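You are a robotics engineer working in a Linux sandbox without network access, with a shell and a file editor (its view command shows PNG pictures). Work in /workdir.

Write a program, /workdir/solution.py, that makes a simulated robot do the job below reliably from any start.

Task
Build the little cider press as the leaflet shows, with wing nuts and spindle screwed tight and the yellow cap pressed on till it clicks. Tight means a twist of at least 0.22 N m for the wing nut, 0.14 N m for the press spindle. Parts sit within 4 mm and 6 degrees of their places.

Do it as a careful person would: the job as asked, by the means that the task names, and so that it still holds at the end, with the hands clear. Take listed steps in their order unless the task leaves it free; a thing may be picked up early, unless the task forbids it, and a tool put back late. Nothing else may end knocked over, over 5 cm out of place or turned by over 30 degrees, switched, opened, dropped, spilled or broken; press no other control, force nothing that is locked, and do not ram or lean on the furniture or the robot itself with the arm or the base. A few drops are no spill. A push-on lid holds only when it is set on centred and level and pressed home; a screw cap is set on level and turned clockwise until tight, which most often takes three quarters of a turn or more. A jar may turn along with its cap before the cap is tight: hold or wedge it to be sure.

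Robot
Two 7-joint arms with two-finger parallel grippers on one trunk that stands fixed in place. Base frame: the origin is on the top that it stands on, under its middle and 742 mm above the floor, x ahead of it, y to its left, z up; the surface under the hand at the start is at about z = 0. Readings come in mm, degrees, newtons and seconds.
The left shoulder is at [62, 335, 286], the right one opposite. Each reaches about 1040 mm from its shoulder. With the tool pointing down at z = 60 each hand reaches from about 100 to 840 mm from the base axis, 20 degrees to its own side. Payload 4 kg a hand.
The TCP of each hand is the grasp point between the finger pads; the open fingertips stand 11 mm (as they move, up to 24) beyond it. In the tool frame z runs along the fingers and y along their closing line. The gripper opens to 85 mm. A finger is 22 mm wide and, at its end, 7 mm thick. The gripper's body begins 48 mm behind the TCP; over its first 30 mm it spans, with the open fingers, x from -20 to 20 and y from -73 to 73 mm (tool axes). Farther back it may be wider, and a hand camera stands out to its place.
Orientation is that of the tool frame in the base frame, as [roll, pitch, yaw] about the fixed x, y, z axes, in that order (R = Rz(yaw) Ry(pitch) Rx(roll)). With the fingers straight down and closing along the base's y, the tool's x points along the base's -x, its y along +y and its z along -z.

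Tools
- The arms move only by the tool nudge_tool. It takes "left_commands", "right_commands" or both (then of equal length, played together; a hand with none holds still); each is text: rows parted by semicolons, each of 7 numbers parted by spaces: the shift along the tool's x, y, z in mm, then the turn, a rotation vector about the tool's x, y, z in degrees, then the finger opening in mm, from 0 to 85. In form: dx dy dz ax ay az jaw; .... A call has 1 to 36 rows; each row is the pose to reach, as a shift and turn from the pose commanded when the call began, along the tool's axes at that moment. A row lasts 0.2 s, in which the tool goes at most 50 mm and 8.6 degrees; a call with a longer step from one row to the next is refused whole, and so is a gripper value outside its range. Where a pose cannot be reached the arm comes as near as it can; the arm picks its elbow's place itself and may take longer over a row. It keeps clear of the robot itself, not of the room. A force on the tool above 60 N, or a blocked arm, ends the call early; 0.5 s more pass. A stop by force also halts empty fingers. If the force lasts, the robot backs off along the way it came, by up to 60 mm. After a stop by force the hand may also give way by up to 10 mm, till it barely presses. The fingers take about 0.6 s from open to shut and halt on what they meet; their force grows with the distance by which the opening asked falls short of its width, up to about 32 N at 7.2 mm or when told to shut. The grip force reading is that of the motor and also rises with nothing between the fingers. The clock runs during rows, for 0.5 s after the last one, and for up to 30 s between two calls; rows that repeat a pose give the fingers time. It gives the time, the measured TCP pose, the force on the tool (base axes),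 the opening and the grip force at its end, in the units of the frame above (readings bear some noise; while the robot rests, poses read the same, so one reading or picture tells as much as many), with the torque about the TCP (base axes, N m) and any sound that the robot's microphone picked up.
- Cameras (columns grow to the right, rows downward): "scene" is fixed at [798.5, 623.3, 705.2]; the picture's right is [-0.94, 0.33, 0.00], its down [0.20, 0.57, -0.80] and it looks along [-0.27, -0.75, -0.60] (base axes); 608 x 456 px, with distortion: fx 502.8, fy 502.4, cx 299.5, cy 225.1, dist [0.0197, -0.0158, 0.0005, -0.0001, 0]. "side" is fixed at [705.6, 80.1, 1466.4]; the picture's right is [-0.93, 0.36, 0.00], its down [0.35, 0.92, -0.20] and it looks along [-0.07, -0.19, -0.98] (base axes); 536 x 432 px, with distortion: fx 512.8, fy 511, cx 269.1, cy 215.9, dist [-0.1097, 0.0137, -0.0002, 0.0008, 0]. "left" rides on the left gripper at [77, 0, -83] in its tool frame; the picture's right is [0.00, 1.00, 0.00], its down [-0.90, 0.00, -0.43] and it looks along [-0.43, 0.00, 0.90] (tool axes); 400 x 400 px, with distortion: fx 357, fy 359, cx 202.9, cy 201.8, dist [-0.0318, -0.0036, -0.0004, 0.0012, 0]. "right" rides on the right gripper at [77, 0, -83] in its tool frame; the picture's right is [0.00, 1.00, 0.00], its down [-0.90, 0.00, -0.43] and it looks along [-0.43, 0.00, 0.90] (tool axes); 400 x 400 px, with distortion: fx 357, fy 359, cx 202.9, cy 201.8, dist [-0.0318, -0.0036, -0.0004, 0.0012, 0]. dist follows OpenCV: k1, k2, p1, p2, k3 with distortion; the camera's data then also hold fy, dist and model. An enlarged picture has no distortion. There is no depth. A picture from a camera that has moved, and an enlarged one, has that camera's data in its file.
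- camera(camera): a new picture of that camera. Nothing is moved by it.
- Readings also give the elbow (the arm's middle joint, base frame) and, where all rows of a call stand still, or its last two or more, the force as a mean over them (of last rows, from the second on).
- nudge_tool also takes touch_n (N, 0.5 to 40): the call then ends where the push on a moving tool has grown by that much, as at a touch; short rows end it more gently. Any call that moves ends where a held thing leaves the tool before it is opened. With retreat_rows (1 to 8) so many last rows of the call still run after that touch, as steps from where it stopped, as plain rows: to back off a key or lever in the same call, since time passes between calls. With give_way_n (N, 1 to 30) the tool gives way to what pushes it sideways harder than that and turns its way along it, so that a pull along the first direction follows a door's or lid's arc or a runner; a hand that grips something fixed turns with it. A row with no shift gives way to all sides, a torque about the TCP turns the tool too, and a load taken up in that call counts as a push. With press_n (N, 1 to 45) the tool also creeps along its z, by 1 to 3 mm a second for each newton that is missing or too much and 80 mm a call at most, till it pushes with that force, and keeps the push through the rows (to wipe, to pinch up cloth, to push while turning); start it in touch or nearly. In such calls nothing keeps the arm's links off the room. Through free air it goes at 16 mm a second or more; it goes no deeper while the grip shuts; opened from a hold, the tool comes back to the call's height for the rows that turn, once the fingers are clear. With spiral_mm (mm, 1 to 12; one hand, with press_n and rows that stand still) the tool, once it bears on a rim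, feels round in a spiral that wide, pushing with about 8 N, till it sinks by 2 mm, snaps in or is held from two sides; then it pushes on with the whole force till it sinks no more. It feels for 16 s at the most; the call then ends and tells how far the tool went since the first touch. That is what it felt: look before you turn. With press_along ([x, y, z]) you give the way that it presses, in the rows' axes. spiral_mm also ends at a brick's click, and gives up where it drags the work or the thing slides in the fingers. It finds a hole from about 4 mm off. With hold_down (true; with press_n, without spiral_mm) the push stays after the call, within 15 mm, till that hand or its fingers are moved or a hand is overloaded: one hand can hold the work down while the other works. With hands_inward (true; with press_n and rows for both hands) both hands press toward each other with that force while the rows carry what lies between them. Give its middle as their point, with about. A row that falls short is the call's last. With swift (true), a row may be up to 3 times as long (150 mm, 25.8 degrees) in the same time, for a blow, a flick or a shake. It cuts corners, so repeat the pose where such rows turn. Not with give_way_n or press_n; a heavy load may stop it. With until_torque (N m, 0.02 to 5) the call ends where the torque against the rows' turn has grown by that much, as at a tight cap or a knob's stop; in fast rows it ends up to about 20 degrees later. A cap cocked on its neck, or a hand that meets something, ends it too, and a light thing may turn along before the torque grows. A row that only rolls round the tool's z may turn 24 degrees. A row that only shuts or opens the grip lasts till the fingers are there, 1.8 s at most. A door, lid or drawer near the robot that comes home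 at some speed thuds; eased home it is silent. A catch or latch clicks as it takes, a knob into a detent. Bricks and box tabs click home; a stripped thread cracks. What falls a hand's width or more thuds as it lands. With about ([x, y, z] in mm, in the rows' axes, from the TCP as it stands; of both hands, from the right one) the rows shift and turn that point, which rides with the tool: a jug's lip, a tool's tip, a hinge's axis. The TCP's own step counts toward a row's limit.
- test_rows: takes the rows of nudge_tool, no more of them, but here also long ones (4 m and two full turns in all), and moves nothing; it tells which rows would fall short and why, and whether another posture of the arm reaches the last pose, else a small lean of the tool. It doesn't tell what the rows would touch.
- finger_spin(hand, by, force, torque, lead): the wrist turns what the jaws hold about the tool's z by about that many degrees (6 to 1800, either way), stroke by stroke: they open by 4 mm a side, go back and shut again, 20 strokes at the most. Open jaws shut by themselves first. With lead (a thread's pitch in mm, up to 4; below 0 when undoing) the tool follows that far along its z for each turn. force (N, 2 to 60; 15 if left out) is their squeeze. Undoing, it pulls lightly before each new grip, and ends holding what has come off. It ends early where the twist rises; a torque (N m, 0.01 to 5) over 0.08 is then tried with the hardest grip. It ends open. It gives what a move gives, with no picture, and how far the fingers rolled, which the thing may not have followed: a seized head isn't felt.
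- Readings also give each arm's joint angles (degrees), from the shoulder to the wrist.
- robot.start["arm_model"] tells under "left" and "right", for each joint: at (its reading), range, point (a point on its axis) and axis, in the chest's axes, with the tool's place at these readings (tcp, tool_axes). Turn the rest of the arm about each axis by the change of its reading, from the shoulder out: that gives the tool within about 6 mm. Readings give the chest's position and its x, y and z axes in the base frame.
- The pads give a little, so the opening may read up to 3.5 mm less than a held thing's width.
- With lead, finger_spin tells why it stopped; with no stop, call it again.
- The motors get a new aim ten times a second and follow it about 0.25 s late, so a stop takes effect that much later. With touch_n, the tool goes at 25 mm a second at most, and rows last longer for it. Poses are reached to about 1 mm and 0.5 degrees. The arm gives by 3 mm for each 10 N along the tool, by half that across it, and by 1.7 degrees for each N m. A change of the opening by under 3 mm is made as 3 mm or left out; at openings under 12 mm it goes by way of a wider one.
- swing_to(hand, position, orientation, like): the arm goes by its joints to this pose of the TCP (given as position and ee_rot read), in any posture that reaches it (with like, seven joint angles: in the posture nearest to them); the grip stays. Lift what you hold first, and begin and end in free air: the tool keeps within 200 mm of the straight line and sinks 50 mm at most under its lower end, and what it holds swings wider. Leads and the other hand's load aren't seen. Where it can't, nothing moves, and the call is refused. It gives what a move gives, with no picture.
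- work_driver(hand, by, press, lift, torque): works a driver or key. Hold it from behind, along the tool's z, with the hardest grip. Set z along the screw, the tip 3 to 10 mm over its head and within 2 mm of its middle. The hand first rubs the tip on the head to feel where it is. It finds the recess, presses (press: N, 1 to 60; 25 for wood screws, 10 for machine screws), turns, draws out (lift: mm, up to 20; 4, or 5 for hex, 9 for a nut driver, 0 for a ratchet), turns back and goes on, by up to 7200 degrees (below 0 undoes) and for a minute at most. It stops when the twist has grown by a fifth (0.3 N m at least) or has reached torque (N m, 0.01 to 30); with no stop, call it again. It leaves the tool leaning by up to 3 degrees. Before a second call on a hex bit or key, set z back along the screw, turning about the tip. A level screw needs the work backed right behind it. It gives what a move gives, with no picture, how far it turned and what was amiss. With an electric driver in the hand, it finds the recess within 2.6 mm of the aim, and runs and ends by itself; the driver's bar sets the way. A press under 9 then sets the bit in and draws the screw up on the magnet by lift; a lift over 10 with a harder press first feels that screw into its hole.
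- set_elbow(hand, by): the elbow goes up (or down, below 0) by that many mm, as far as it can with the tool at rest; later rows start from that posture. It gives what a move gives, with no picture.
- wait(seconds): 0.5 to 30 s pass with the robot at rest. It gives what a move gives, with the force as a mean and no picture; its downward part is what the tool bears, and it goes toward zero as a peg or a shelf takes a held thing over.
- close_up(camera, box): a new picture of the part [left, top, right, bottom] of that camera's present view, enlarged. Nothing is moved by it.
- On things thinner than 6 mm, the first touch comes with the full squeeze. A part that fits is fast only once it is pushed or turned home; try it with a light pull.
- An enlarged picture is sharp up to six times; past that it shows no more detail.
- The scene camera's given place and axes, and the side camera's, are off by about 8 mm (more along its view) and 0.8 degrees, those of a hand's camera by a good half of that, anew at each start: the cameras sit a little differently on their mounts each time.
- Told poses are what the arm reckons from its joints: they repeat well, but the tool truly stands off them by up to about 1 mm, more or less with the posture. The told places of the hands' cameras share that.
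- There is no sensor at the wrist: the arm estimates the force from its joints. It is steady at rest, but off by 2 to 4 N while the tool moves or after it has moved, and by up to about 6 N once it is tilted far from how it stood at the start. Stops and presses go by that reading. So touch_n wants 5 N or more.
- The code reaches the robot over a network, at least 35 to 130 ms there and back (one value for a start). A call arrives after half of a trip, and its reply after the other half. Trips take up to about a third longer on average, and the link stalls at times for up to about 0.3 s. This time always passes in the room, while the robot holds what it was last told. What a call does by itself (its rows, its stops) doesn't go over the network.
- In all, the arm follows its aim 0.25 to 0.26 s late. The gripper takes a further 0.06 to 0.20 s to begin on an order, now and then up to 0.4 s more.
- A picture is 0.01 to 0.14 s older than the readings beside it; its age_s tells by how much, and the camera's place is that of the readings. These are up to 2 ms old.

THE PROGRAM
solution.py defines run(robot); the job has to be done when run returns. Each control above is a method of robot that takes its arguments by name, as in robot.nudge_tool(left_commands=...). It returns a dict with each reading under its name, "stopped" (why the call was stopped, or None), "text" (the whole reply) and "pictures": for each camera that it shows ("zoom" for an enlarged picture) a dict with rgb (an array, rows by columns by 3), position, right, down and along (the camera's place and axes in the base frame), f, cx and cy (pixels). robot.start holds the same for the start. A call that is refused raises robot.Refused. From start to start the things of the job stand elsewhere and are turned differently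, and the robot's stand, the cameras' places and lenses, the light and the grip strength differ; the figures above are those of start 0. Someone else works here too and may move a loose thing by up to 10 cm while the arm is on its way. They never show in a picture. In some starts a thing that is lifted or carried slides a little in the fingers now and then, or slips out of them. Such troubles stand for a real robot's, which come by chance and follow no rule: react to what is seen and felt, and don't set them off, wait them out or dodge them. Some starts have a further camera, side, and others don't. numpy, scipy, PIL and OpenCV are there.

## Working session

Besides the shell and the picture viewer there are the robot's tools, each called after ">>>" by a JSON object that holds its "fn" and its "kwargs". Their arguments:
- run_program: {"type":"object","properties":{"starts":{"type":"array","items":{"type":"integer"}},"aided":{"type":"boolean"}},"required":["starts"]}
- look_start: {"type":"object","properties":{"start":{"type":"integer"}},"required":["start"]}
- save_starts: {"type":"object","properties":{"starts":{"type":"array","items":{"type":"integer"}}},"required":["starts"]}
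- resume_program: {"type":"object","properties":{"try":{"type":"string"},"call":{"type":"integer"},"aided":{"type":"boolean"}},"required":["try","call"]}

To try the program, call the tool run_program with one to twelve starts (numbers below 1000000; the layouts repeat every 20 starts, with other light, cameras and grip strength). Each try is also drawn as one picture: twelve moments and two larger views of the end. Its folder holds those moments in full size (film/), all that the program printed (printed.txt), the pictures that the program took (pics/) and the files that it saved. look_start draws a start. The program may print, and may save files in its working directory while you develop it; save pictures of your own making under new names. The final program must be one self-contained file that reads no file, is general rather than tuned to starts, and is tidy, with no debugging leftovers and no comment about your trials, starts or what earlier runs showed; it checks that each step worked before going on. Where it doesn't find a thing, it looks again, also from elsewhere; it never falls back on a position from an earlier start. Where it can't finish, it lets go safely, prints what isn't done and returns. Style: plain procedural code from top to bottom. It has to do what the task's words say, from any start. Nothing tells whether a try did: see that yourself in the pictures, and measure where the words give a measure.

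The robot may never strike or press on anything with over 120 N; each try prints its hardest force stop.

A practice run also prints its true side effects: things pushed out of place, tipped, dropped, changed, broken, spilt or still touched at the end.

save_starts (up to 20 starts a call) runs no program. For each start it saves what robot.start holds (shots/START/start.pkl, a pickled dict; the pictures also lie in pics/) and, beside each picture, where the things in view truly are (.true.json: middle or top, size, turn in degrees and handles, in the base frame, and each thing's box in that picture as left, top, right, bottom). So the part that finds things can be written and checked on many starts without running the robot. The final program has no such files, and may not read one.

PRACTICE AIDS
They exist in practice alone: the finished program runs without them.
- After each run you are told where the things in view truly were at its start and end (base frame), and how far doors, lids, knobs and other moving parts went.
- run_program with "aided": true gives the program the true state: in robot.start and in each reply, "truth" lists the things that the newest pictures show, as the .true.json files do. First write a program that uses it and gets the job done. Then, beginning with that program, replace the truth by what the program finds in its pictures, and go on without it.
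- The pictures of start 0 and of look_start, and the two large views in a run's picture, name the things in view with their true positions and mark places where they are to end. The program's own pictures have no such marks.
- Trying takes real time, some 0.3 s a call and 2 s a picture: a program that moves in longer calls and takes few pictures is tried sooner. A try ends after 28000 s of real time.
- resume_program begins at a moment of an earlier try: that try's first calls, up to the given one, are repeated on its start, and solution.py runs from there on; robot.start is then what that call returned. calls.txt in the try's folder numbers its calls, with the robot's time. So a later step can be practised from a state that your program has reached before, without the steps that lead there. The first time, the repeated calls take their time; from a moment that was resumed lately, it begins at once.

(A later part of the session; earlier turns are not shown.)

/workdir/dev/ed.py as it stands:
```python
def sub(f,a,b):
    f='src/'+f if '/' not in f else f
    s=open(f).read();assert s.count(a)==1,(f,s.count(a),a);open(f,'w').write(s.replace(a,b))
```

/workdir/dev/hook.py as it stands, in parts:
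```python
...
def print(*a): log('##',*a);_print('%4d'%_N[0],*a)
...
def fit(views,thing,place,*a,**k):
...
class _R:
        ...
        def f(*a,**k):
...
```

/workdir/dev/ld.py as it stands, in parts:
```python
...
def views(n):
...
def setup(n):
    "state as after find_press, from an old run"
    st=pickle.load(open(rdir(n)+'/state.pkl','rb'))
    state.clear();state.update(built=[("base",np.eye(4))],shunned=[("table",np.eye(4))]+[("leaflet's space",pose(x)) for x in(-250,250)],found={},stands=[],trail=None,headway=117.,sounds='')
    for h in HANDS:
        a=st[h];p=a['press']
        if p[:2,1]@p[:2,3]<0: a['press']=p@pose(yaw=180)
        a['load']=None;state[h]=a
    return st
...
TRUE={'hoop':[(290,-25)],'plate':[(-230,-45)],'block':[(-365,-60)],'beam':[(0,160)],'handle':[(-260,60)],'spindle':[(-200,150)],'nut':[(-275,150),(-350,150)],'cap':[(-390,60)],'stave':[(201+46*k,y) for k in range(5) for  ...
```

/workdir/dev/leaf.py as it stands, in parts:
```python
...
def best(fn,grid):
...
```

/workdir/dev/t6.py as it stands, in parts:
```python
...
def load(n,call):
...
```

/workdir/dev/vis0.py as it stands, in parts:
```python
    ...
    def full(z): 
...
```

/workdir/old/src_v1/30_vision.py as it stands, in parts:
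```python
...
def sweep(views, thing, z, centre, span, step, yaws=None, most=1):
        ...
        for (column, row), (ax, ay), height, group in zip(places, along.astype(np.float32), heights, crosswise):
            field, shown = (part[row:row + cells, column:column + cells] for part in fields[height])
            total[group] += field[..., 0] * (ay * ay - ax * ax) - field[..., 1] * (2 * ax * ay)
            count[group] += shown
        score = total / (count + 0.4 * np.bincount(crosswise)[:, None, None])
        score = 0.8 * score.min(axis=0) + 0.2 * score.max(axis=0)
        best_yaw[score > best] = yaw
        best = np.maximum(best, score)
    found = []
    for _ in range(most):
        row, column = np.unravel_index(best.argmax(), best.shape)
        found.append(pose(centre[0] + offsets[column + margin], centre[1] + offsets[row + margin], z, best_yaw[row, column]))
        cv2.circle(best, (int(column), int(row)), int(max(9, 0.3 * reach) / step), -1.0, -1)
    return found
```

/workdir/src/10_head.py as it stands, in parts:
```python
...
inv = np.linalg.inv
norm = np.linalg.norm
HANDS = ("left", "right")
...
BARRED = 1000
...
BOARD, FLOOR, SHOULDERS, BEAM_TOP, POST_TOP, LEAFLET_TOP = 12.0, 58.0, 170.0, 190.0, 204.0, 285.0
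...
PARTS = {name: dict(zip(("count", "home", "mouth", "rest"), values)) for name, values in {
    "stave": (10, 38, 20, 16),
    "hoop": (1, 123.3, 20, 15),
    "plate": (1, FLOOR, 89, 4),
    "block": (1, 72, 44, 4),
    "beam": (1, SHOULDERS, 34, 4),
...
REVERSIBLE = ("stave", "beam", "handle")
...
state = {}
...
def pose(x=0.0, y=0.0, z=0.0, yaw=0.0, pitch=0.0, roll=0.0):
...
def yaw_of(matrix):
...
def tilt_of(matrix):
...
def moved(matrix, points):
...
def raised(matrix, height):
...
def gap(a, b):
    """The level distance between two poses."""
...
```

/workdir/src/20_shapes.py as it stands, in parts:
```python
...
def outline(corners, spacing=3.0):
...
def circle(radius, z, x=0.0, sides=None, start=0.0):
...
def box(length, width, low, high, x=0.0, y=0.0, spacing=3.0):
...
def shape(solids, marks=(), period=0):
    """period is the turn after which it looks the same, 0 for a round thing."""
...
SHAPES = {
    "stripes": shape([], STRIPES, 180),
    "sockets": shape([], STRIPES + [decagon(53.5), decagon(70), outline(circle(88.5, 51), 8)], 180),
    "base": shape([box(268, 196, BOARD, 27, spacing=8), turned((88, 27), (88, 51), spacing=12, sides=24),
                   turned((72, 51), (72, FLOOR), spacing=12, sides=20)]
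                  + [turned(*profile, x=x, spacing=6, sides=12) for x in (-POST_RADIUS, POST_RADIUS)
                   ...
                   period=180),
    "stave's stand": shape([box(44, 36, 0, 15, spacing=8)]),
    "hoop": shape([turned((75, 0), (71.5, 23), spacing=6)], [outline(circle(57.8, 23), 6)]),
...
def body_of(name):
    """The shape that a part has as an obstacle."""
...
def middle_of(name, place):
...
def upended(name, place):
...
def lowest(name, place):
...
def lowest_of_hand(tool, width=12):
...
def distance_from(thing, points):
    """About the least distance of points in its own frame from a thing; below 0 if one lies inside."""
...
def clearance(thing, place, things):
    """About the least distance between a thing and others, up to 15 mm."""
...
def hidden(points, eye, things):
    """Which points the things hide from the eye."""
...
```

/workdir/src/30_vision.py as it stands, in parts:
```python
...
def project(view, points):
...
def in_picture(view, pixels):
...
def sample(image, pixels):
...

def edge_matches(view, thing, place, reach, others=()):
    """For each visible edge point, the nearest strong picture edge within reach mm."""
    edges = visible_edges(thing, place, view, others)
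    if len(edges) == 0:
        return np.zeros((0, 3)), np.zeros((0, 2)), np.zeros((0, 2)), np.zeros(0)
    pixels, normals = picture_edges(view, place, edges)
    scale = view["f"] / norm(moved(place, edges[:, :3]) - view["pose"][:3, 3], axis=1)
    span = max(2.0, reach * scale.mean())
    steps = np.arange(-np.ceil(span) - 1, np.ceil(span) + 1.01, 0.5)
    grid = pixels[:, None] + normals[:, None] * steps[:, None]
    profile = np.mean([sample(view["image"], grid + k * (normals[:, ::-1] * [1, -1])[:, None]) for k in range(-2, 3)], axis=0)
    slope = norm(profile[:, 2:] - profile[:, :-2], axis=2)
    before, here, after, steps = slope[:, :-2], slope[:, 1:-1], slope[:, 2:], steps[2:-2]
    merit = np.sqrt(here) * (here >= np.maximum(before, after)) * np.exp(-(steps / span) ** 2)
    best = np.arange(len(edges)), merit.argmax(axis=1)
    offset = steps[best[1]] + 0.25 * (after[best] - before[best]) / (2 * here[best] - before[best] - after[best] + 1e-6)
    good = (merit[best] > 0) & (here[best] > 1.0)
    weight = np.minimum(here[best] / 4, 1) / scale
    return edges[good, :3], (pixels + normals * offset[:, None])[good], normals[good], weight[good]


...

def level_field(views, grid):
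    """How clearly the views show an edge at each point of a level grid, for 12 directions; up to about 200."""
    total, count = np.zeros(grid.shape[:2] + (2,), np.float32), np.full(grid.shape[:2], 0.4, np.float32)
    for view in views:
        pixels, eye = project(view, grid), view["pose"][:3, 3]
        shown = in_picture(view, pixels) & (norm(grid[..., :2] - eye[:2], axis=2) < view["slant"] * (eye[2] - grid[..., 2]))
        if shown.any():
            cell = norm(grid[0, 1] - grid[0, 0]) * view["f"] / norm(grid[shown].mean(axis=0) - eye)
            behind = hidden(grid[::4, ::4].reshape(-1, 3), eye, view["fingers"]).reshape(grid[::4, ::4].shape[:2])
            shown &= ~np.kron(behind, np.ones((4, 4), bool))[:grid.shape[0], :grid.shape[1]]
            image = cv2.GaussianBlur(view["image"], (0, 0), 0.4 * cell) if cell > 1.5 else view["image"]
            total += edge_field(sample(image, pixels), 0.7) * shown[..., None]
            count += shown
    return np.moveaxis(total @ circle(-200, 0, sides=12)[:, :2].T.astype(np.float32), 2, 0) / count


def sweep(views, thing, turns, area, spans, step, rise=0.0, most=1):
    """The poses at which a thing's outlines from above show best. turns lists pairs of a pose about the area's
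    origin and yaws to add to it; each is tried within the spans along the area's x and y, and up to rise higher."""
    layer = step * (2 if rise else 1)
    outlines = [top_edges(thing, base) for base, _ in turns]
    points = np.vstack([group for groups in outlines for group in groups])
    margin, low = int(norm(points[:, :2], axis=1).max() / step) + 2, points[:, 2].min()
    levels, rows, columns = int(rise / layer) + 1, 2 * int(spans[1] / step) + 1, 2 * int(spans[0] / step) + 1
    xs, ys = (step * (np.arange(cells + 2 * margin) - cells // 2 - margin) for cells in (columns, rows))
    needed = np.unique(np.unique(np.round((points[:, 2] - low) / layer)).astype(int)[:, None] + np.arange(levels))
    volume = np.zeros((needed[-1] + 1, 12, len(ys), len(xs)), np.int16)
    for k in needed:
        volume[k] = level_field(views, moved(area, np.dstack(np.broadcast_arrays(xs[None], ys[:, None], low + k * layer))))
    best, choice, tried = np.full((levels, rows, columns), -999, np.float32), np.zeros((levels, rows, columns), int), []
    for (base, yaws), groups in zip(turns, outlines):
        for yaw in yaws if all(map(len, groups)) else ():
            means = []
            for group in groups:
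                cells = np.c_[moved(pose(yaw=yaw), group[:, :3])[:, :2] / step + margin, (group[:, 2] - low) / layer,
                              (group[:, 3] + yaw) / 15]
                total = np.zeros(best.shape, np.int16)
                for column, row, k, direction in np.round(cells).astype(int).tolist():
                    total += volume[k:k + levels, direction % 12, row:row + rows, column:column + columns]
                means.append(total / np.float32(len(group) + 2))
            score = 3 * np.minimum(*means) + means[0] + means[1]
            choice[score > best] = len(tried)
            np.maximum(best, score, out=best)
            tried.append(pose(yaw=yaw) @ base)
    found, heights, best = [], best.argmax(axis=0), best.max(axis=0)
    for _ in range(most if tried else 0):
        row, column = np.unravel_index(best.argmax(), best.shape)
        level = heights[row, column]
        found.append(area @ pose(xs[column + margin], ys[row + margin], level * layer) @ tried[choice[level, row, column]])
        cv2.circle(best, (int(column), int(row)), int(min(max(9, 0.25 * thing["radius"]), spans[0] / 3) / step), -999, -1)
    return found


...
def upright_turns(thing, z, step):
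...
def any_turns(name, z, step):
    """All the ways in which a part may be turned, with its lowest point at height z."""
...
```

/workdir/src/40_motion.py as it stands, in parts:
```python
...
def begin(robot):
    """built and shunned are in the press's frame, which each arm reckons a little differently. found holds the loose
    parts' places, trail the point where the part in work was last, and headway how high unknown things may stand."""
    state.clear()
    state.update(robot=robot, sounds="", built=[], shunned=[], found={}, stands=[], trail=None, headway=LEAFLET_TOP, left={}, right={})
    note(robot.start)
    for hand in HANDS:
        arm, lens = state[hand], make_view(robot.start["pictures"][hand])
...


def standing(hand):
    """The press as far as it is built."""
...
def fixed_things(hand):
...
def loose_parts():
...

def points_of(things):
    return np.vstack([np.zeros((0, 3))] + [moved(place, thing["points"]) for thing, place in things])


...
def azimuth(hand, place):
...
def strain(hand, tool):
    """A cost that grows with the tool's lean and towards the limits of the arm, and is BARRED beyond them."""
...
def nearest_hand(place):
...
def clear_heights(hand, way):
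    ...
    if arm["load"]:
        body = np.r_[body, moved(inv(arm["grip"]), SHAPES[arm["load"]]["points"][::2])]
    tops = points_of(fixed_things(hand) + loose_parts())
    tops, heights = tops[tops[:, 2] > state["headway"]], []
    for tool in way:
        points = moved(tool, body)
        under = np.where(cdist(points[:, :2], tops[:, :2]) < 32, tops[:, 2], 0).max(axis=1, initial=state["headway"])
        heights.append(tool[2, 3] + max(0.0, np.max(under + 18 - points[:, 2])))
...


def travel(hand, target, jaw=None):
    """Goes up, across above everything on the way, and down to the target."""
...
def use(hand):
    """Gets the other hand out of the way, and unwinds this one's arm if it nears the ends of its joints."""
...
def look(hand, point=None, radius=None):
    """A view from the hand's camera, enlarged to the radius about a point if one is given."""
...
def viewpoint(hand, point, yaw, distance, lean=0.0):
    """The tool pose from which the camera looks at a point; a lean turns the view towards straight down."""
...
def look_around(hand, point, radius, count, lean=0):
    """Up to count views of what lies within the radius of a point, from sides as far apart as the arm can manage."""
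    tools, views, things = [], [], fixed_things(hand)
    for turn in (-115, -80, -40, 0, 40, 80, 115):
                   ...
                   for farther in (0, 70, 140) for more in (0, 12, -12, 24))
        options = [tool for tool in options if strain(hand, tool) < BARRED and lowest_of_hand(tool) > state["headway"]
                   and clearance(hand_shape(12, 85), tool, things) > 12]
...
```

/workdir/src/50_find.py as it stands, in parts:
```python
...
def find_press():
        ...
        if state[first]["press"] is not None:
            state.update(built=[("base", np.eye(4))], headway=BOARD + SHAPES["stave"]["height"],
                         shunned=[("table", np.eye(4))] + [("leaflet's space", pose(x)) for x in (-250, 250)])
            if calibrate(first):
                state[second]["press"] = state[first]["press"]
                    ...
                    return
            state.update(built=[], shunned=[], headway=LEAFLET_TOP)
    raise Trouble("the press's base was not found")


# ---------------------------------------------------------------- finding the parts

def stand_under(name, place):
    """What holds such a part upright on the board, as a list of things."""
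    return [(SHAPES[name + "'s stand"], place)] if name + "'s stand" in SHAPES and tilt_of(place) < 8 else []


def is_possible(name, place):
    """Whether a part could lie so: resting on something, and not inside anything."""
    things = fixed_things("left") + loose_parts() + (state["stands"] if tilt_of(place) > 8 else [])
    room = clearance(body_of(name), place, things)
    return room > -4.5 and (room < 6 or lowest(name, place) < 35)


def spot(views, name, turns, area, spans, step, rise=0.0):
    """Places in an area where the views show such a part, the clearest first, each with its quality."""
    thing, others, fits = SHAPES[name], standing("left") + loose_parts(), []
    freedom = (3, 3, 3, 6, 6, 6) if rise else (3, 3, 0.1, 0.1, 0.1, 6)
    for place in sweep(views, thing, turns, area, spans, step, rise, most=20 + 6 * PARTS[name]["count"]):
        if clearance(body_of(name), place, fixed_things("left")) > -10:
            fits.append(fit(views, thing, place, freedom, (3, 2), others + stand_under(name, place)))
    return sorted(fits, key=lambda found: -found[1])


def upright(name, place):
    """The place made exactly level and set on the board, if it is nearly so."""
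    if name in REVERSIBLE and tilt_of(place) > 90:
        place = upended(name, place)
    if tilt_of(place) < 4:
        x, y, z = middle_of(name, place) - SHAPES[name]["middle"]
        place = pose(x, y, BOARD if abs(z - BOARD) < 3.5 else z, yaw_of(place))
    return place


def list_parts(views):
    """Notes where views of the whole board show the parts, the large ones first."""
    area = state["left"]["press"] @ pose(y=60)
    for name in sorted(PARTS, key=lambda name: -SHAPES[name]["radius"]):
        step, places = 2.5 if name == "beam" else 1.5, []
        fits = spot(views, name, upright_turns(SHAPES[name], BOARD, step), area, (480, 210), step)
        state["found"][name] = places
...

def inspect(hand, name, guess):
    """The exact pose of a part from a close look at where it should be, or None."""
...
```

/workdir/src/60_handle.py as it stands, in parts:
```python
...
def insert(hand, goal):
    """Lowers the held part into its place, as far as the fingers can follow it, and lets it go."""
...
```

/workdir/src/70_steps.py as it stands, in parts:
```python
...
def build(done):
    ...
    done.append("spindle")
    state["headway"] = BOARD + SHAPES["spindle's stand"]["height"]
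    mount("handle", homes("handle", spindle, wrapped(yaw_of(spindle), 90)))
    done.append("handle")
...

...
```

View /workdir/dev/m.png

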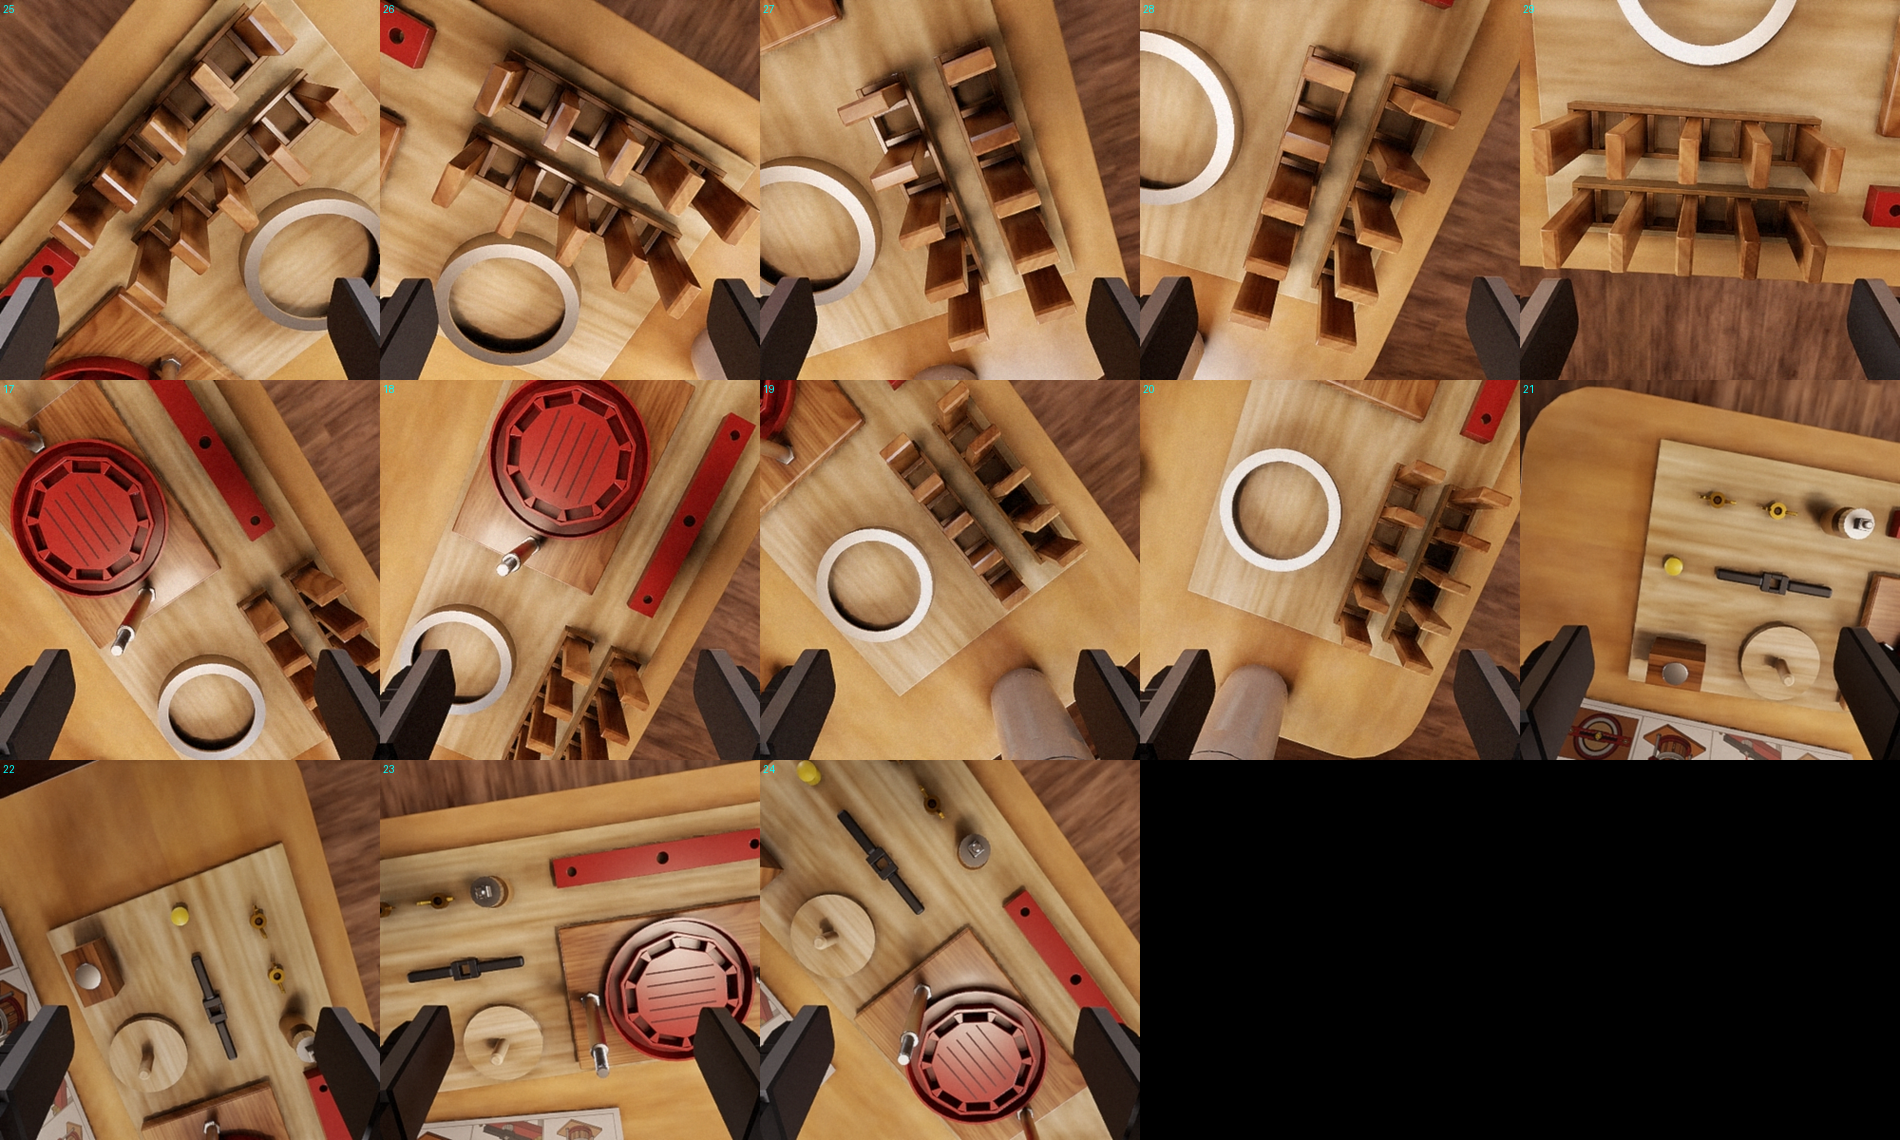

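```bash
cd /workdir && cat > dev/t8.py <<'E'
from t6 import *
thing=SHAPES['stave'];T=np.array(TRUE['stave'])
for n,c in(('21_0',103),('21_2',103),('21_6',104)):
    load(n,c);V=views(n);P=state['left']['press']
    if np.mean([(inv(P)@p)[0,3] for p in state['found']['stave']])<0: T=T*[-1,1]
    state['found']['stave']=[];state['stands']=[]
    for lab,S in(('close',V[25:30]),('both',V[17:21]+V[25:30]),('c3',V[25:30:2]),('c4',V[25:27]+V[28:30])):
        t=time.time()
        C=sweep(S,thing,upright_turns(thing,BOARD,1.5),P@pose(293,138),(150,110),1.5,0,most=80)
        d=cdist(T,[(inv(P)@p)[:2,3] for p in C])
        print(n,lab,'rank',[int(np.argmax(r<4)) if r.min()<4 else -1 for r in d],end=' ')
        F=sorted([fit(S,thing,p,(3,3,.1,.1,.1,6),(3,2),stand_under('stave',p)) for p in C],key=lambda f:-f[1])
        print(' '.join('%.2f%s'%(q,'' if norm(T-(inv(P)@p)[:2,3],axis=1).min()<4 else 'X') for p,q in F[:15]),'%.0fs'%(time.time()-t),flush=True)
E
python3 dev/t8.py
```

```text
21_0 close rank [6, 8, 0, 5, 1, 2, 3, 4, 7, 24] 0.63 0.60 0.60 0.59 0.59 0.57 0.56 0.55 0.52 0.44 0.18X 0.17X 0.17X 0.16X 0.16X 2s
21_0 both rank [6, 8, 0, 5, 1, 2, 3, 4, 7, 24] 0.62 0.60 0.60 0.59 0.59 0.57 0.56 0.55 0.52 0.44 0.18X 0.17X 0.17X 0.16X 0.16X 2s
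21_0 c3 rank [4, 18, 1, 5, 0, 3, 2, 7, 6, 12] 0.67 0.63 0.62 0.61 0.59 0.57 0.57 0.55 0.54 0.50 0.27X 0.21X 0.21X 0.21X 0.20X 1s
21_0 c4 rank [5, 9, 0, 7, 1, 2, 3, 8, 6, 36] 0.66 0.62 0.61 0.59 0.59 0.57 0.56 0.52 0.52 0.41 0.21X 0.19X 0.18X 0.18X 0.16X 1s
21_2 close rank [5, 11, 3, 6, 2, 0, 1, 4, 7, 14] 0.67 0.58 0.57 0.55 0.55 0.52 0.52 0.51 0.50 0.50 0.20X 0.19X 0.18X 0.16X 0.15X 2s
21_2 both rank [5, 11, 3, 6, 2, 0, 1, 4, 7, 14] 0.67 0.58 0.57 0.55 0.55 0.52 0.52 0.51 0.50 0.50 0.20X 0.19X 0.18X 0.16X 0.15X 2s
21_2 c3 rank [2, 12, 1, 7, 0, 3, 4, 6, 5, -1] 0.68 0.59 0.58 0.55 0.54 0.54 0.51 0.50 0.48 0.30X 0.21X 0.20X 0.19X 0.19X 0.18X 1s
21_2 c4 rank [4, 13, 2, 5, 1, 3, 0, 6, 7, 16] 0.66 0.58 0.57 0.55 0.53 0.52 0.52 0.52 0.51 0.47 0.18X 0.17X 0.17X 0.16X 0.15X 1s
21_6 close rank [2, 9, 3, 5, 4, 1, 0, 6, 8, 23] 0.63 0.63 0.62 0.60 0.59 0.59 0.58 0.55 0.53 0.48 0.19X 0.16X 0.16X 0.16X 0.16X 2s
21_6 both rank [0, 7, 1, 4, 6, 5, 2, 8, 3, -1] 0.62 0.56 0.54 0.51 0.50 0.50 0.47 0.44 0.43 0.32 0.24X 0.18X 0.17X 0.15X 0.14X 3s
21_6 c3 rank [9, 4, 2, 7, 5, 0, 6, 1, 10, 8] 0.61 0.61 0.60 0.60 0.59 0.57 0.55 0.55 0.52 0.39 0.22X 0.20X 0.20X 0.18X 0.18X 1s
21_6 c4 rank [3, 10, 6, 4, 2, 0, 1, 5, 7, 11] 0.63 0.63 0.60 0.59 0.58 0.57 0.56 0.55 0.48 0.48 0.21X 0.19X 0.17X 0.16X 0.15X 1s
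```

```bash
cd /workdir && python3 - <<'E'
import sys;sys.path.insert(0,'dev')
from ed import sub
sub('30_vision.py','''def level_field(views, grid):
    """How clearly the views show an edge at each point of a level grid, for 12 directions; up to about 200."""
    total, count = np.zeros(grid.shape[:2] + (2,), np.float32), np.full(grid.shape[:2], 0.4, np.float32)
''','''def hidden_cells(grid, eye, things):
    coarse = grid[1::3, 1::3]
    behind = hidden(coarse.reshape(-1, 3), eye, things).reshape(coarse.shape[:2])
    return cv2.resize(behind.astype(np.uint8), grid.shape[1::-1], interpolation=cv2.INTER_NEAREST_EXACT) > 0


def level_field(views, grid, others):
    """How clearly the views show an edge at each point of a level grid, for 12 directions; up to about 200."""
    total, count = np.zeros(grid.shape[:2] + (2,), np.float32), np.full(grid.shape[:2], 0.4, np.float32)
''')
sub('30_vision.py','''            behind = hidden(grid[::4, ::4].reshape(-1, 3), eye, view["fingers"]).reshape(grid[::4, ::4].shape[:2])
            shown &= ~np.kron(behind, np.ones((4, 4), bool))[:grid.shape[0], :grid.shape[1]]
''','''            shown &= ~hidden_cells(grid, eye, view["fingers"])
''')
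sub('30_vision.py','''* shown[..., None]
            count''','''* (shown & ~hidden_cells(grid, eye, others))[..., None]
            count''')
sub('30_vision.py','def sweep(views, thing, turns, area, spans, step, rise=0.0, most=1):','def sweep(views, thing, turns, area, spans, step, rise=0.0, most=1, others=()):')
sub('30_vision.py','low + k * layer))))','low + k * layer))), others)')
sub('30_vision.py','''    found, heights, best = [], best.argmax(axis=0), best.max(axis=0)
    for _ in range(most if tried else 0):
        row, column = np.unravel_index(best.argmax(), best.shape)
        level = heights[row, column]
''','''    found = []
    for _ in range(most if tried else 0):
        level, row, column = np.unravel_index(best.argmax(), best.shape)
''')
sub('30_vision.py','cv2.circle(best, (int','cv2.circle(best[level], (int')
E
cat > dev/t9.py <<'E'
from t6 import *
import ld
CASES=[('21_6',138,36,(387,20),215,[(424,38,63)]),('21_6',181,47,(389,28),215,[(420,34,63)]),('21_6',204,53,(388,19),215,[(420,34,63),(429,-70,38)]),
('21_6',285,70,(198,-104),45,[(176,-85,37)]),('21_6',317,79,(352,-53),215,[(420,34,63),(429,-70,38),(301,-12,27)]),('21_6',353,88,(441,130),215,[(420,34,63),(523,184,31)]),
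('21_0',135,36,(474,-250),215,[(574,-254,18)]),('21_0',195,52,(483,-187),215,[(574,-254,18),(592,-247,38)]),('21_0',282,74,(466,-305),45,[(574,-254,18)]),
('21_2',197,54,(416,-181),215,[(492,-256,38)]),('21_2',270,73,(435,-183),215,[(492,-256,38),(496,-185,37)])]
if __name__=='__main__':
  thing=SHAPES['stave'];VV={}
  for n,c,v0,pt,rise,TR in [CASES[int(k)] for k in sys.argv[1:]] or CASES:
    load(n,c);V=VV.setdefault(n,views(n))[v0:v0+4];t=time.time()
    state['found']['stave']=[p for p in state['found']['stave'] if tilt_of(p)<8]
    others=standing('left')+loose_parts()
    C=sweep(V,thing,any_turns('stave',0,2.5),pose(*pt),(135,135),2.5,min(rise,100),150,others);t1=time.time()
    F=sorted([(*fit(V,thing,p,(3,3,3,6,6,6),(3,2,1.2),others),k) for k,p in enumerate(C)],key=lambda f:-f[1]);out=[]
    for p,q,k in F:
        if all(norm(middle_of('stave',p)-middle_of('stave',o[0]))>15 for o in out): out.append((p,q,k))
    print(n,v0,' '.join('%.2f#%d%s%s/%.0f'%(q,k,np.r_[middle_of('stave',p),tilt_of(p)].round().astype(int).tolist(),'T' if norm(np.array(TR)-middle_of('stave',p),axis=1).min()<7 else '',clearance(thing,p,fixed_things('left')+loose_parts())) for p,q,k in out[:6]),'%.0f+%.0fs'%(t1-t,time.time()-t1),flush=True)
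E
export OMP_NUM_THREADS=1 OPENBLAS_NUM_THREADS=1; (python3 dev/t9.py 0 1 2 3 4 5 > /tmp/a.txt 2>&1 &  python3 dev/t9.py 6 7 8 9 10 > /tmp/b.txt 2>&1; wait); cat /tmp/a.txt /tmp/b.txt
```

```text
21_6 36 0.76#9[493, -94, 27, 88]/-10 0.74#1[424, 38, 63, 91]T/-2 0.58#21[320, 69, 26, 91]/-7 0.53#67[432, -41, 24, 85]/-7 0.48#98[423, 44, 47, 63]/-12 0.43#7[433, 28, 52, 89]/-12 25+4s
21_6 47 0.79#8[493, -94, 26, 87]/-8 0.76#2[424, 37, 63, 90]T/-1 0.60#66[430, -41, 25, 90]/-7 0.60#27[318, 70, 24, 90]/-7 0.50#12[433, 28, 51, 87]/-12 0.36#32[410, -96, 7, 84]/-17 24+4s
21_6 53 0.76#9[424, 37, 63, 90]T/-1 0.69#26[493, -96, 26, 88]/-8 0.67#3[429, -68, 37, 88]T/1 0.61#76[318, 71, 23, 84]/-7 0.51#55[434, -70, 23, 75]/-12 0.48#88[461, -9, 35, 87]/-12 26+4s
21_6 70 0.62#0[176, -85, 35, 71]T/-2 0.55#11[98, -130, 7, 90]/-11 0.48#7[331, -177, 31, 89]/8 0.45#36[304, -204, 31, 83]/-4 0.43#39[272, -235, 32, 88]/-2 0.42#96[289, -218, 32, 88]/-2 16+4s
21_6 79 0.78#3[420, 33, 63, 90]T/-1 0.63#8[429, -69, 38, 89]T/-0 0.47#145[426, 33, 45, 60]/-11 0.46#36[334, -174, 30, 82]/4 0.43#45[320, -188, 28, 88]/7 0.42#13[410, 43, 53, 89]/-12 33+5s
21_6 88 0.70#0[420, 33, 63, 90]T/-1 0.63#6[524, 185, 32, 77]T/0 0.49#31[315, 18, 27, 84]/-7 0.33#16[430, 23, 53, 89]/-12 0.33#64[526, 183, 51, 92]/10 0.32#93[306, 24, 61, 74]/3 31+5s
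21_0 36 0.56#3[574, -255, 16, 91]T/-3 0.54#10[455, -147, 55, 91]/-3 0.50#148[376, -227, 26, 88]/-8 0.46#49[534, -227, 25, 89]/-7 0.46#41[608, -221, 21, 88]/-10 0.44#5[443, -145, 45, 87]/-12 20+4s
21_0 52 0.68#1[592, -248, 36, 89]T/-2 0.54#31[455, -146, 55, 90]/-2 0.53#127[375, -227, 24, 92]/-7 0.49#8[614, -174, 30, 84]/-9 0.43#75[466, -130, 47, 89]/-12 0.43#61[586, -222, 30, 89]/-7 21+4s
21_0 74 0.71#4[574, -254, 17, 90]T/-2 0.58#15[558, -394, 27, 92]/7 0.53#14[494, -293, 42, 69]/-3 0.50#6[559, -431, 32, 88]/7 0.46#123[377, -223, 24, 88]/-7 0.43#37[559, -411, 23, 85]/0 11+4s
21_2 54 0.69#3[492, -256, 35, 88]T/-5 0.46#108[326, -174, 27, 89]/-7 0.45#10[405, -93, 53, 90]/-5 0.39#7[506, -251, 22, 89]/-7 0.37#47[478, -48, 54, 73]/-12 0.32#22[391, -94, 45, 89]/-12 26+5s
21_2 73 0.61#0[492, -257, 37, 90]T/2 0.53#51[325, -175, 23, 90]/-7 0.53#5[496, -186, 40, 64]T/-2 0.52#134[564, -169, 26, 90]/-10 0.52#57[404, -93, 54, 87]/-5 0.32#26[555, -51, 48, 66]/-10 25+5s
```

```bash
cd /workdir && cat > dev/t10.py <<'E'
from t9 import *
import os
def mottling(views,thing,place,others):
    pts=moved(place,thing['middle']+np.concatenate([(thing['points']-thing['middle'])*k for k in(.2,.6)]));r=[]
    for v in views:
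        px=project(v,pts);ok=in_picture(v,px)&~hidden(pts,v['pose'][:3,3],others+v['fingers'])
        if ok.sum()>10:
            c=sample(v['image'],px[ok][None])[0];r.append(np.mean(norm(c-np.median(c,axis=0),axis=1)))
    return np.median(r) if r else 99
thing=SHAPES['stave'];VV={}
for n,c,v0,pt,rise,TR in [CASES[int(k)] for k in sys.argv[1:]] or CASES:
    load(n,c);V=VV.setdefault(n,views(n))[v0:v0+4];t=time.time()
    state['found']['stave']=[p for p in state['found']['stave'] if tilt_of(p)<8]
    others=standing('left')+loose_parts();f=f'/tmp/C_{n}_{v0}.pkl'
    if not os.path.exists(f): pickle.dump(sweep(V,thing,any_turns('stave',0,2.5),pose(*pt),(135,135),2.5,min(rise,100),150,others),open(f,'wb'))
    C=pickle.load(open(f,'rb'))
    F=sorted([(*fit(V,thing,p,(3,3,3,6,6,6),(3,2,1.2),others),k) for k,p in enumerate(C)],key=lambda f:-f[1]);out=[]
    for p,q,k in F:
        core=min(distance_from(o,moved(inv(at),middle_of('stave',p)[None])) for o,at in fixed_things('left')+loose_parts())
        if core>2 and all(norm(middle_of('stave',p)-middle_of('stave',o[0]))>15 for o in out): out.append((p,q,k))
    print(n,v0,' '.join('%.2f m%.0f %s%s/%.0f |'%(q,mottling(V,thing,p,others),np.r_[middle_of('stave',p),tilt_of(p)].round().astype(int).tolist(),'T' if norm(np.array(TR)-middle_of('stave',p),axis=1).min()<7 else '',clearance(thing,p,fixed_things('left')+loose_parts())) for p,q,k in out[:6] if q>.3),flush=True)
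E
export OMP_NUM_THREADS=1 OPENBLAS_NUM_THREADS=1; (python3 dev/t10.py 0 1 2 3 4 5 > /tmp/a.txt 2>&1 &  python3 dev/t10.py 6 7 8 9 10 > /tmp/b.txt 2>&1; wait); cat /tmp/a.txt /tmp/b.txt
```

```text
21_6 36 0.74 m6 [424, 38, 63, 91]T/-2 | 0.46 m7 [323, 68, 31, 94]/-12 | 0.33 m12 [521, -94, 108, 68]/15 |
21_6 47 0.76 m6 [424, 37, 63, 90]T/-1 |
21_6 53 0.76 m6 [424, 37, 63, 90]T/-1 | 0.67 m5 [429, -68, 37, 88]T/1 | 0.51 m6 [434, -70, 23, 75]/-12 | 0.46 m7 [321, 69, 32, 95]/-12 | 0.41 m7 [462, -13, 29, 82]/-7 |
21_6 70 0.62 m8 [176, -85, 35, 71]T/-2 | 0.48 m20 [331, -177, 31, 89]/8 | 0.45 m20 [304, -204, 31, 83]/-4 | 0.43 m17 [272, -235, 32, 88]/-2 | 0.42 m20 [289, -218, 32, 88]/-2 | 0.38 m9 [181, -85, 50, 89]/7 |
21_6 79 0.78 m6 [420, 33, 63, 90]T/-1 | 0.63 m9 [429, -69, 38, 89]T/-0 | 0.46 m24 [334, -174, 30, 82]/4 | 0.43 m20 [320, -188, 28, 88]/7 | 0.42 m20 [341, -180, 17, 88]/-12 | 0.41 m5 [455, -141, 18, 92]/-10 |
21_6 88 0.70 m4 [420, 33, 63, 90]T/-1 | 0.63 m6 [524, 185, 32, 77]T/0 | 0.47 m8 [317, 18, 29, 88]/-7 | 0.44 m49 [305, 8, 30, 86]/-6 | 0.33 m7 [526, 183, 51, 92]/10 | 0.32 m34 [306, 24, 61, 74]/3 |
21_0 36 0.56 m9 [574, -255, 16, 91]T/-3 | 0.38 m9 [456, -151, 60, 91]/-3 | 0.30 m5 [608, -220, 40, 76]/-6 |
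21_0 52 0.68 m5 [592, -248, 36, 89]T/-2 | 0.43 m23 [586, -222, 30, 89]/-7 | 0.34 m7 [596, -263, 24, 90]/-7 | 0.32 m7 [610, -174, 43, 93]/-3 | 0.30 m17 [590, -234, 22, 84]/-12 |
21_0 74 0.71 m8 [574, -254, 17, 90]T/-2 | 0.58 m30 [558, -394, 27, 92]/7 | 0.53 m8 [494, -293, 42, 69]/-3 | 0.50 m23 [559, -431, 32, 88]/7 | 0.43 m24 [559, -411, 23, 85]/0 | 0.39 m25 [558, -374, 27, 92]/7 |
21_2 54 0.69 m5 [492, -256, 35, 88]T/-5 | 0.39 m18 [506, -251, 22, 89]/-7 | 0.37 m22 [478, -48, 54, 73]/-12 |
21_2 73 0.61 m6 [492, -257, 37, 90]T/2 | 0.53 m4 [496, -186, 40, 64]T/-2 | 0.32 m2 [555, -51, 48, 66]/-10 | 0.31 m5 [496, -276, 28, 82]/-6 |
```

```bash
cd /workdir && python3 - <<'E'
import sys;sys.path.insert(0,'dev')
from ed import sub
s=open('src/50_find.py').read()
i=s.index('# ---------------------------------------------------------------- finding the parts');j=s.index('def inspect(')
new='''# ---------------------------------------------------------------- finding the parts

def stand_under(name, place):
    """What holds such a part upright on the board, as a list of things."""
    return [(SHAPES[name + "'s stand"], place)] if name + "'s stand" in SHAPES and tilt_of(place) < 8 else []


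def is_possible(name, place):
    """Whether a part could lie so: resting on something, and not inside anything."""
    things = fixed_things("left") + loose_parts() + (state["stands"] if tilt_of(place) > 8 else [])
    room = clearance(body_of(name), place, things)
    core = min(distance_from(thing, moved(inv(at), middle_of(name, place)[None])) for thing, at in things)
    return room > -6.5 and core > 2 and (room < 6 or lowest(name, place) < 35)


def settled(name, place):
    """The place made exactly level and set on the board if it is nearly so, or else just clear of what is under it."""
    if name in REVERSIBLE and tilt_of(place) > 90:
        place = upended(name, place)
    if tilt_of(place) < 4:
        x, y, z = middle_of(name, place) - SHAPES[name]["middle"]
        place = pose(x, y, BOARD if abs(z - BOARD) < 3.5 else z, yaw_of(place))
    return raised(place, np.clip(-clearance(body_of(name), place, fixed_things("left")), 0, 3))


def judged(views, name, start, freedom):
    """A part's pose refined from a start, and how sure it is. A lying stave has a plain face, unlike the racks' slats."""
    thing, others = SHAPES[name], standing("left") + loose_parts() + stand_under(name, start)
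    place, quality = fit(views, thing, start, freedom, (3, 2, 1.2), others)
    if name == "stave" and tilt_of(place) > 8:
        quality -= 0.02 * max(0, mottling(views, thing, place, others) - 10)
    return place, quality * (quality > 0.15 and is_possible(name, place))


def spot(views, name, area, spans, rise=0.0):
    """Places in an area where views show such a part, the clearest first: upright on the board, or with a rise,
    turned any way up to that height."""
    thing, places = SHAPES[name], []
    step = 2.5 if name == "beam" else np.clip(thing["radius"] / 16, 1.5, 2.5 if rise else 1.5)
    turns = any_turns(name, 0, step) if rise else upright_turns(thing, BOARD, step)
    starts = sweep(views, thing, turns, area, spans, step, rise, 150 if rise else 80, standing("left") + loose_parts())
    fits = [judged(views, name, start, (3, 3, 3, 6, 6, 6) if rise else (3, 3, 0.1, 0.1, 0.1, 6)) for start in starts]
    for place, quality in sorted(fits, key=lambda found: -found[1]):
        if quality > max(0.15, 0.5 * max(found[1] for found in fits)) and \\
                all(norm(middle_of(name, place) - middle_of(name, other)) > 20 for other in places):
            places.append(place)
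    return places


def survey():
    """Looks over the board on both sides of the press, and then closer at the parts of which there are several.
    The leaflet stands behind the side that is free of staves."""
    press, views = state["left"]["press"], []
    stations = [press @ pose(along, 60, BOARD) for along in (-340, -120, 120, 340)]
    for hand in sorted(HANDS, key=is_parked):
        for station in (station for station in stations if nearest_hand(station) == hand):
            for turn in (-30, 30):
                tool = viewpoint(hand, station[:3, 3], azimuth(hand, station) + turn, 430, 15)
                if strain(hand, tool) < BARRED:
                    travel(use(hand), tool, 85)
                    views.append(look(hand))
    for name in sorted(PARTS, key=lambda name: (PARTS[name]["count"], -SHAPES[name]["radius"])):
        count = PARTS[name]["count"]
        places = spot(views, name, press @ pose(y=60), (480, 210))[:count]
        if count > 1 and places:
            group = np.mean([middle_of(name, place) for place in places if gap(place, places[0]) < 200], axis=0)
            close = look_around(use(nearest_hand(pose(*group))), group + [0, 0, SHAPES[name]["height"] / 4], 135, 3 + count // 4, 6)
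            places = spot(close, name, pose(*group[:2]), (150, 150))[:count] or places
        state["found"][name] = sorted((settled(name, place) for place in places), key=lambda place: gap(place, press))
        state["stands"] += [stand for place in state["found"][name] for stand in stand_under(name, place)]
    side = np.sign(sum((inv(press) @ place)[0, 3] for place in state["found"]["stave"]))
    state["shunned"] = [(name, place) for name, place in state["shunned"] if place[0, 3] * side <= 0]


def pin_down(hand, name, guess):
    """The pose of a part, turned any way, from close views of where it seems to be; or None."""
    thing, starts = SHAPES[name], [guess]
    views = look_around(hand, middle_of(name, guess), thing["radius"] + 15, 3, 6)
    step = np.clip(thing["radius"] / 16, 1.0, 2.5)
    if views and thing["radius"] < 60:
        turns = any_turns(name, lowest(name, guess) - 6, step)
        starts += sweep(views, thing, turns, pose(*middle_of(name, guess)[:2]), (12, 12), step, 12, 30, standing(hand))
    place, quality = max((judged(views, name, start, (3, 3, 3, 5, 5, 5)) for start in starts), key=lambda found: found[1])
    return settled(name, place) if quality > 0.48 else None


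def search(name, point):
    """Looks round a point for missing parts of a kind, and puts them first among those found."""
    hand, area = use(nearest_hand(pose(*point))), pose(*point[:2])
    top = points_of(standing(hand)[1:])[:, 2].max(initial=FLOOR) if gap(area, state[hand]["press"]) < 220 else 35
    views = look_around(hand, np.r_[point[:2], min(top - 10, 70)], 175, 4, 6)
    for rise in (0, top + 10) if views else ():
        for guess in spot(views, name, area, (140, 140), rise)[:3 if rise else 1] if missing(name) else ():
            if missing(name) and is_possible(name, guess):
                place = pin_down(hand, name, guess)
                state["found"][name][:0] = [] if place is None else [place]


def whereabouts(name):
    """The next place to try for a part, or None. If one has gone astray, the table is searched outwards from its trail."""
    press, trail, places = state["left"]["press"], state["trail"], state["found"][name]
    if trail is not None or not places:
        points = [moved(press, np.array([x, y, 0])) for x in range(-400, 401, 200) for y in (-230, -40, 150)]
        points.sort(key=lambda point: gap(pose(*point), press if trail is None else pose(*trail)))
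        for point in points if trail is None else [trail] + points:
            if missing(name):
                search(name, point)
    state["trail"] = None
    return places.pop(0) if places else None


'''
s=s[:i]+new+s[j:]
open('src/50_find.py','w').write(s)
sub('50_find.py','''            state.update(built=[("base", np.eye(4))], headway=BOARD + SHAPES["stave"]["height"],
                         shunned=[("table", np.eye(4))] + [("leaflet's space", pose(x)) for x in (-250, 250)])
''','''            state.update(built=[("base", np.eye(4))],
                         shunned=[("table", np.eye(4))] + [("leaflet's space", pose(x)) for x in (-250, 250)])
''')
sub('50_find.py','state.update(built=[], shunned=[], headway=LEAFLET_TOP)','state.update(built=[], shunned=[])')
sub('30_vision.py','def edge_matches(','''def mottling(views, thing, place, others):
    """How much the colour varies inside a thing's outline."""
    points = moved(place, thing["middle"] + np.vstack([(thing["points"] - thing["middle"]) * share for share in (0.2, 0.6)]))
    spreads = []
    for view in views:
        pixels = project(view, points)
        pixels = pixels[in_picture(view, pixels) & ~hidden(points, view["pose"][:3, 3], view["fingers"] + others)]
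        if len(pixels) > 10:
            colours = sample(view["image"], pixels[None])[0]
            spreads.append(norm(colours - np.median(colours, axis=0), axis=1).mean())
    return np.median(spreads or [0])


def edge_matches(''')
sub('40_motion.py','''    """built and shunned are in the press's frame, which each arm reckons a little differently. found holds the loose
    parts' places, trail the point where the part in work was last, and headway how high unknown things may stand."""
    state.clear()
    state.update(robot=robot, sounds="", built=[], shunned=[], found={}, stands=[], trail=None, headway=LEAFLET_TOP, left={}, right={})
''','''    """built and shunned are in the press's frame, which each arm reckons a little differently.
    found holds the loose parts' places, and trail the point where a part that went astray was last."""
    state.clear()
    state.update(robot=robot, sounds="", built=[], shunned=[], found={name: [] for name in PARTS}, stands=[], trail=None, left={}, right={})
''')
sub('40_motion.py','def points_of(','''def missing(name):
    """How many parts of a kind are at no known place."""
    in_work = [built for built, _ in state["built"]] + [state[hand]["load"] for hand in HANDS]
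    return PARTS[name]["count"] - in_work.count(name) - len(state["found"][name])


def headway():
    """How high things may stand whose places are not known."""
    if not state["built"]:
        return LEAFLET_TOP
    return BOARD + max([25] + [SHAPES[name]["height"] for name in PARTS if missing(name)])


def points_of(''')
sub('40_motion.py','''    tops = points_of(fixed_things(hand) + loose_parts())
    tops, heights = tops[tops[:, 2] > state["headway"]], []
''','''    tops, least = points_of(fixed_things(hand) + loose_parts() + state["stands"]), headway()
    tops, heights = tops[tops[:, 2] > least], []
''')
sub('40_motion.py','initial=state["headway"])','initial=least)')
sub('40_motion.py','tools, views, things = [], [], fixed_things(hand)','tools, views, things = [], [], fixed_things(hand) + loose_parts()')
sub('40_motion.py','lowest_of_hand(tool) > state["headway"]','lowest_of_hand(tool) > headway()')
sub('70_steps.py','''    state["headway"] = BOARD + SHAPES["spindle's stand"]["height"]
''','')
sub('20_shapes.py','box(44, 36, 0, 15, spacing=8)','box(44, 46, 0, 15, spacing=8)')
sub('dev/ld.py',"found={},stands=[],trail=None,headway=117.,","found={k:[] for k in PARTS},stands=[],trail=None,")
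E
grep -n "headway\|upright(" src/*
```

```text
src/40_motion.py:46:def headway():
src/40_motion.py:176:    tops, least = points_of(fixed_things(hand) + loose_parts() + state["stands"]), headway()
src/40_motion.py:262:        options = [tool for tool in options if strain(hand, tool) < BARRED and lowest_of_hand(tool) > headway()
```

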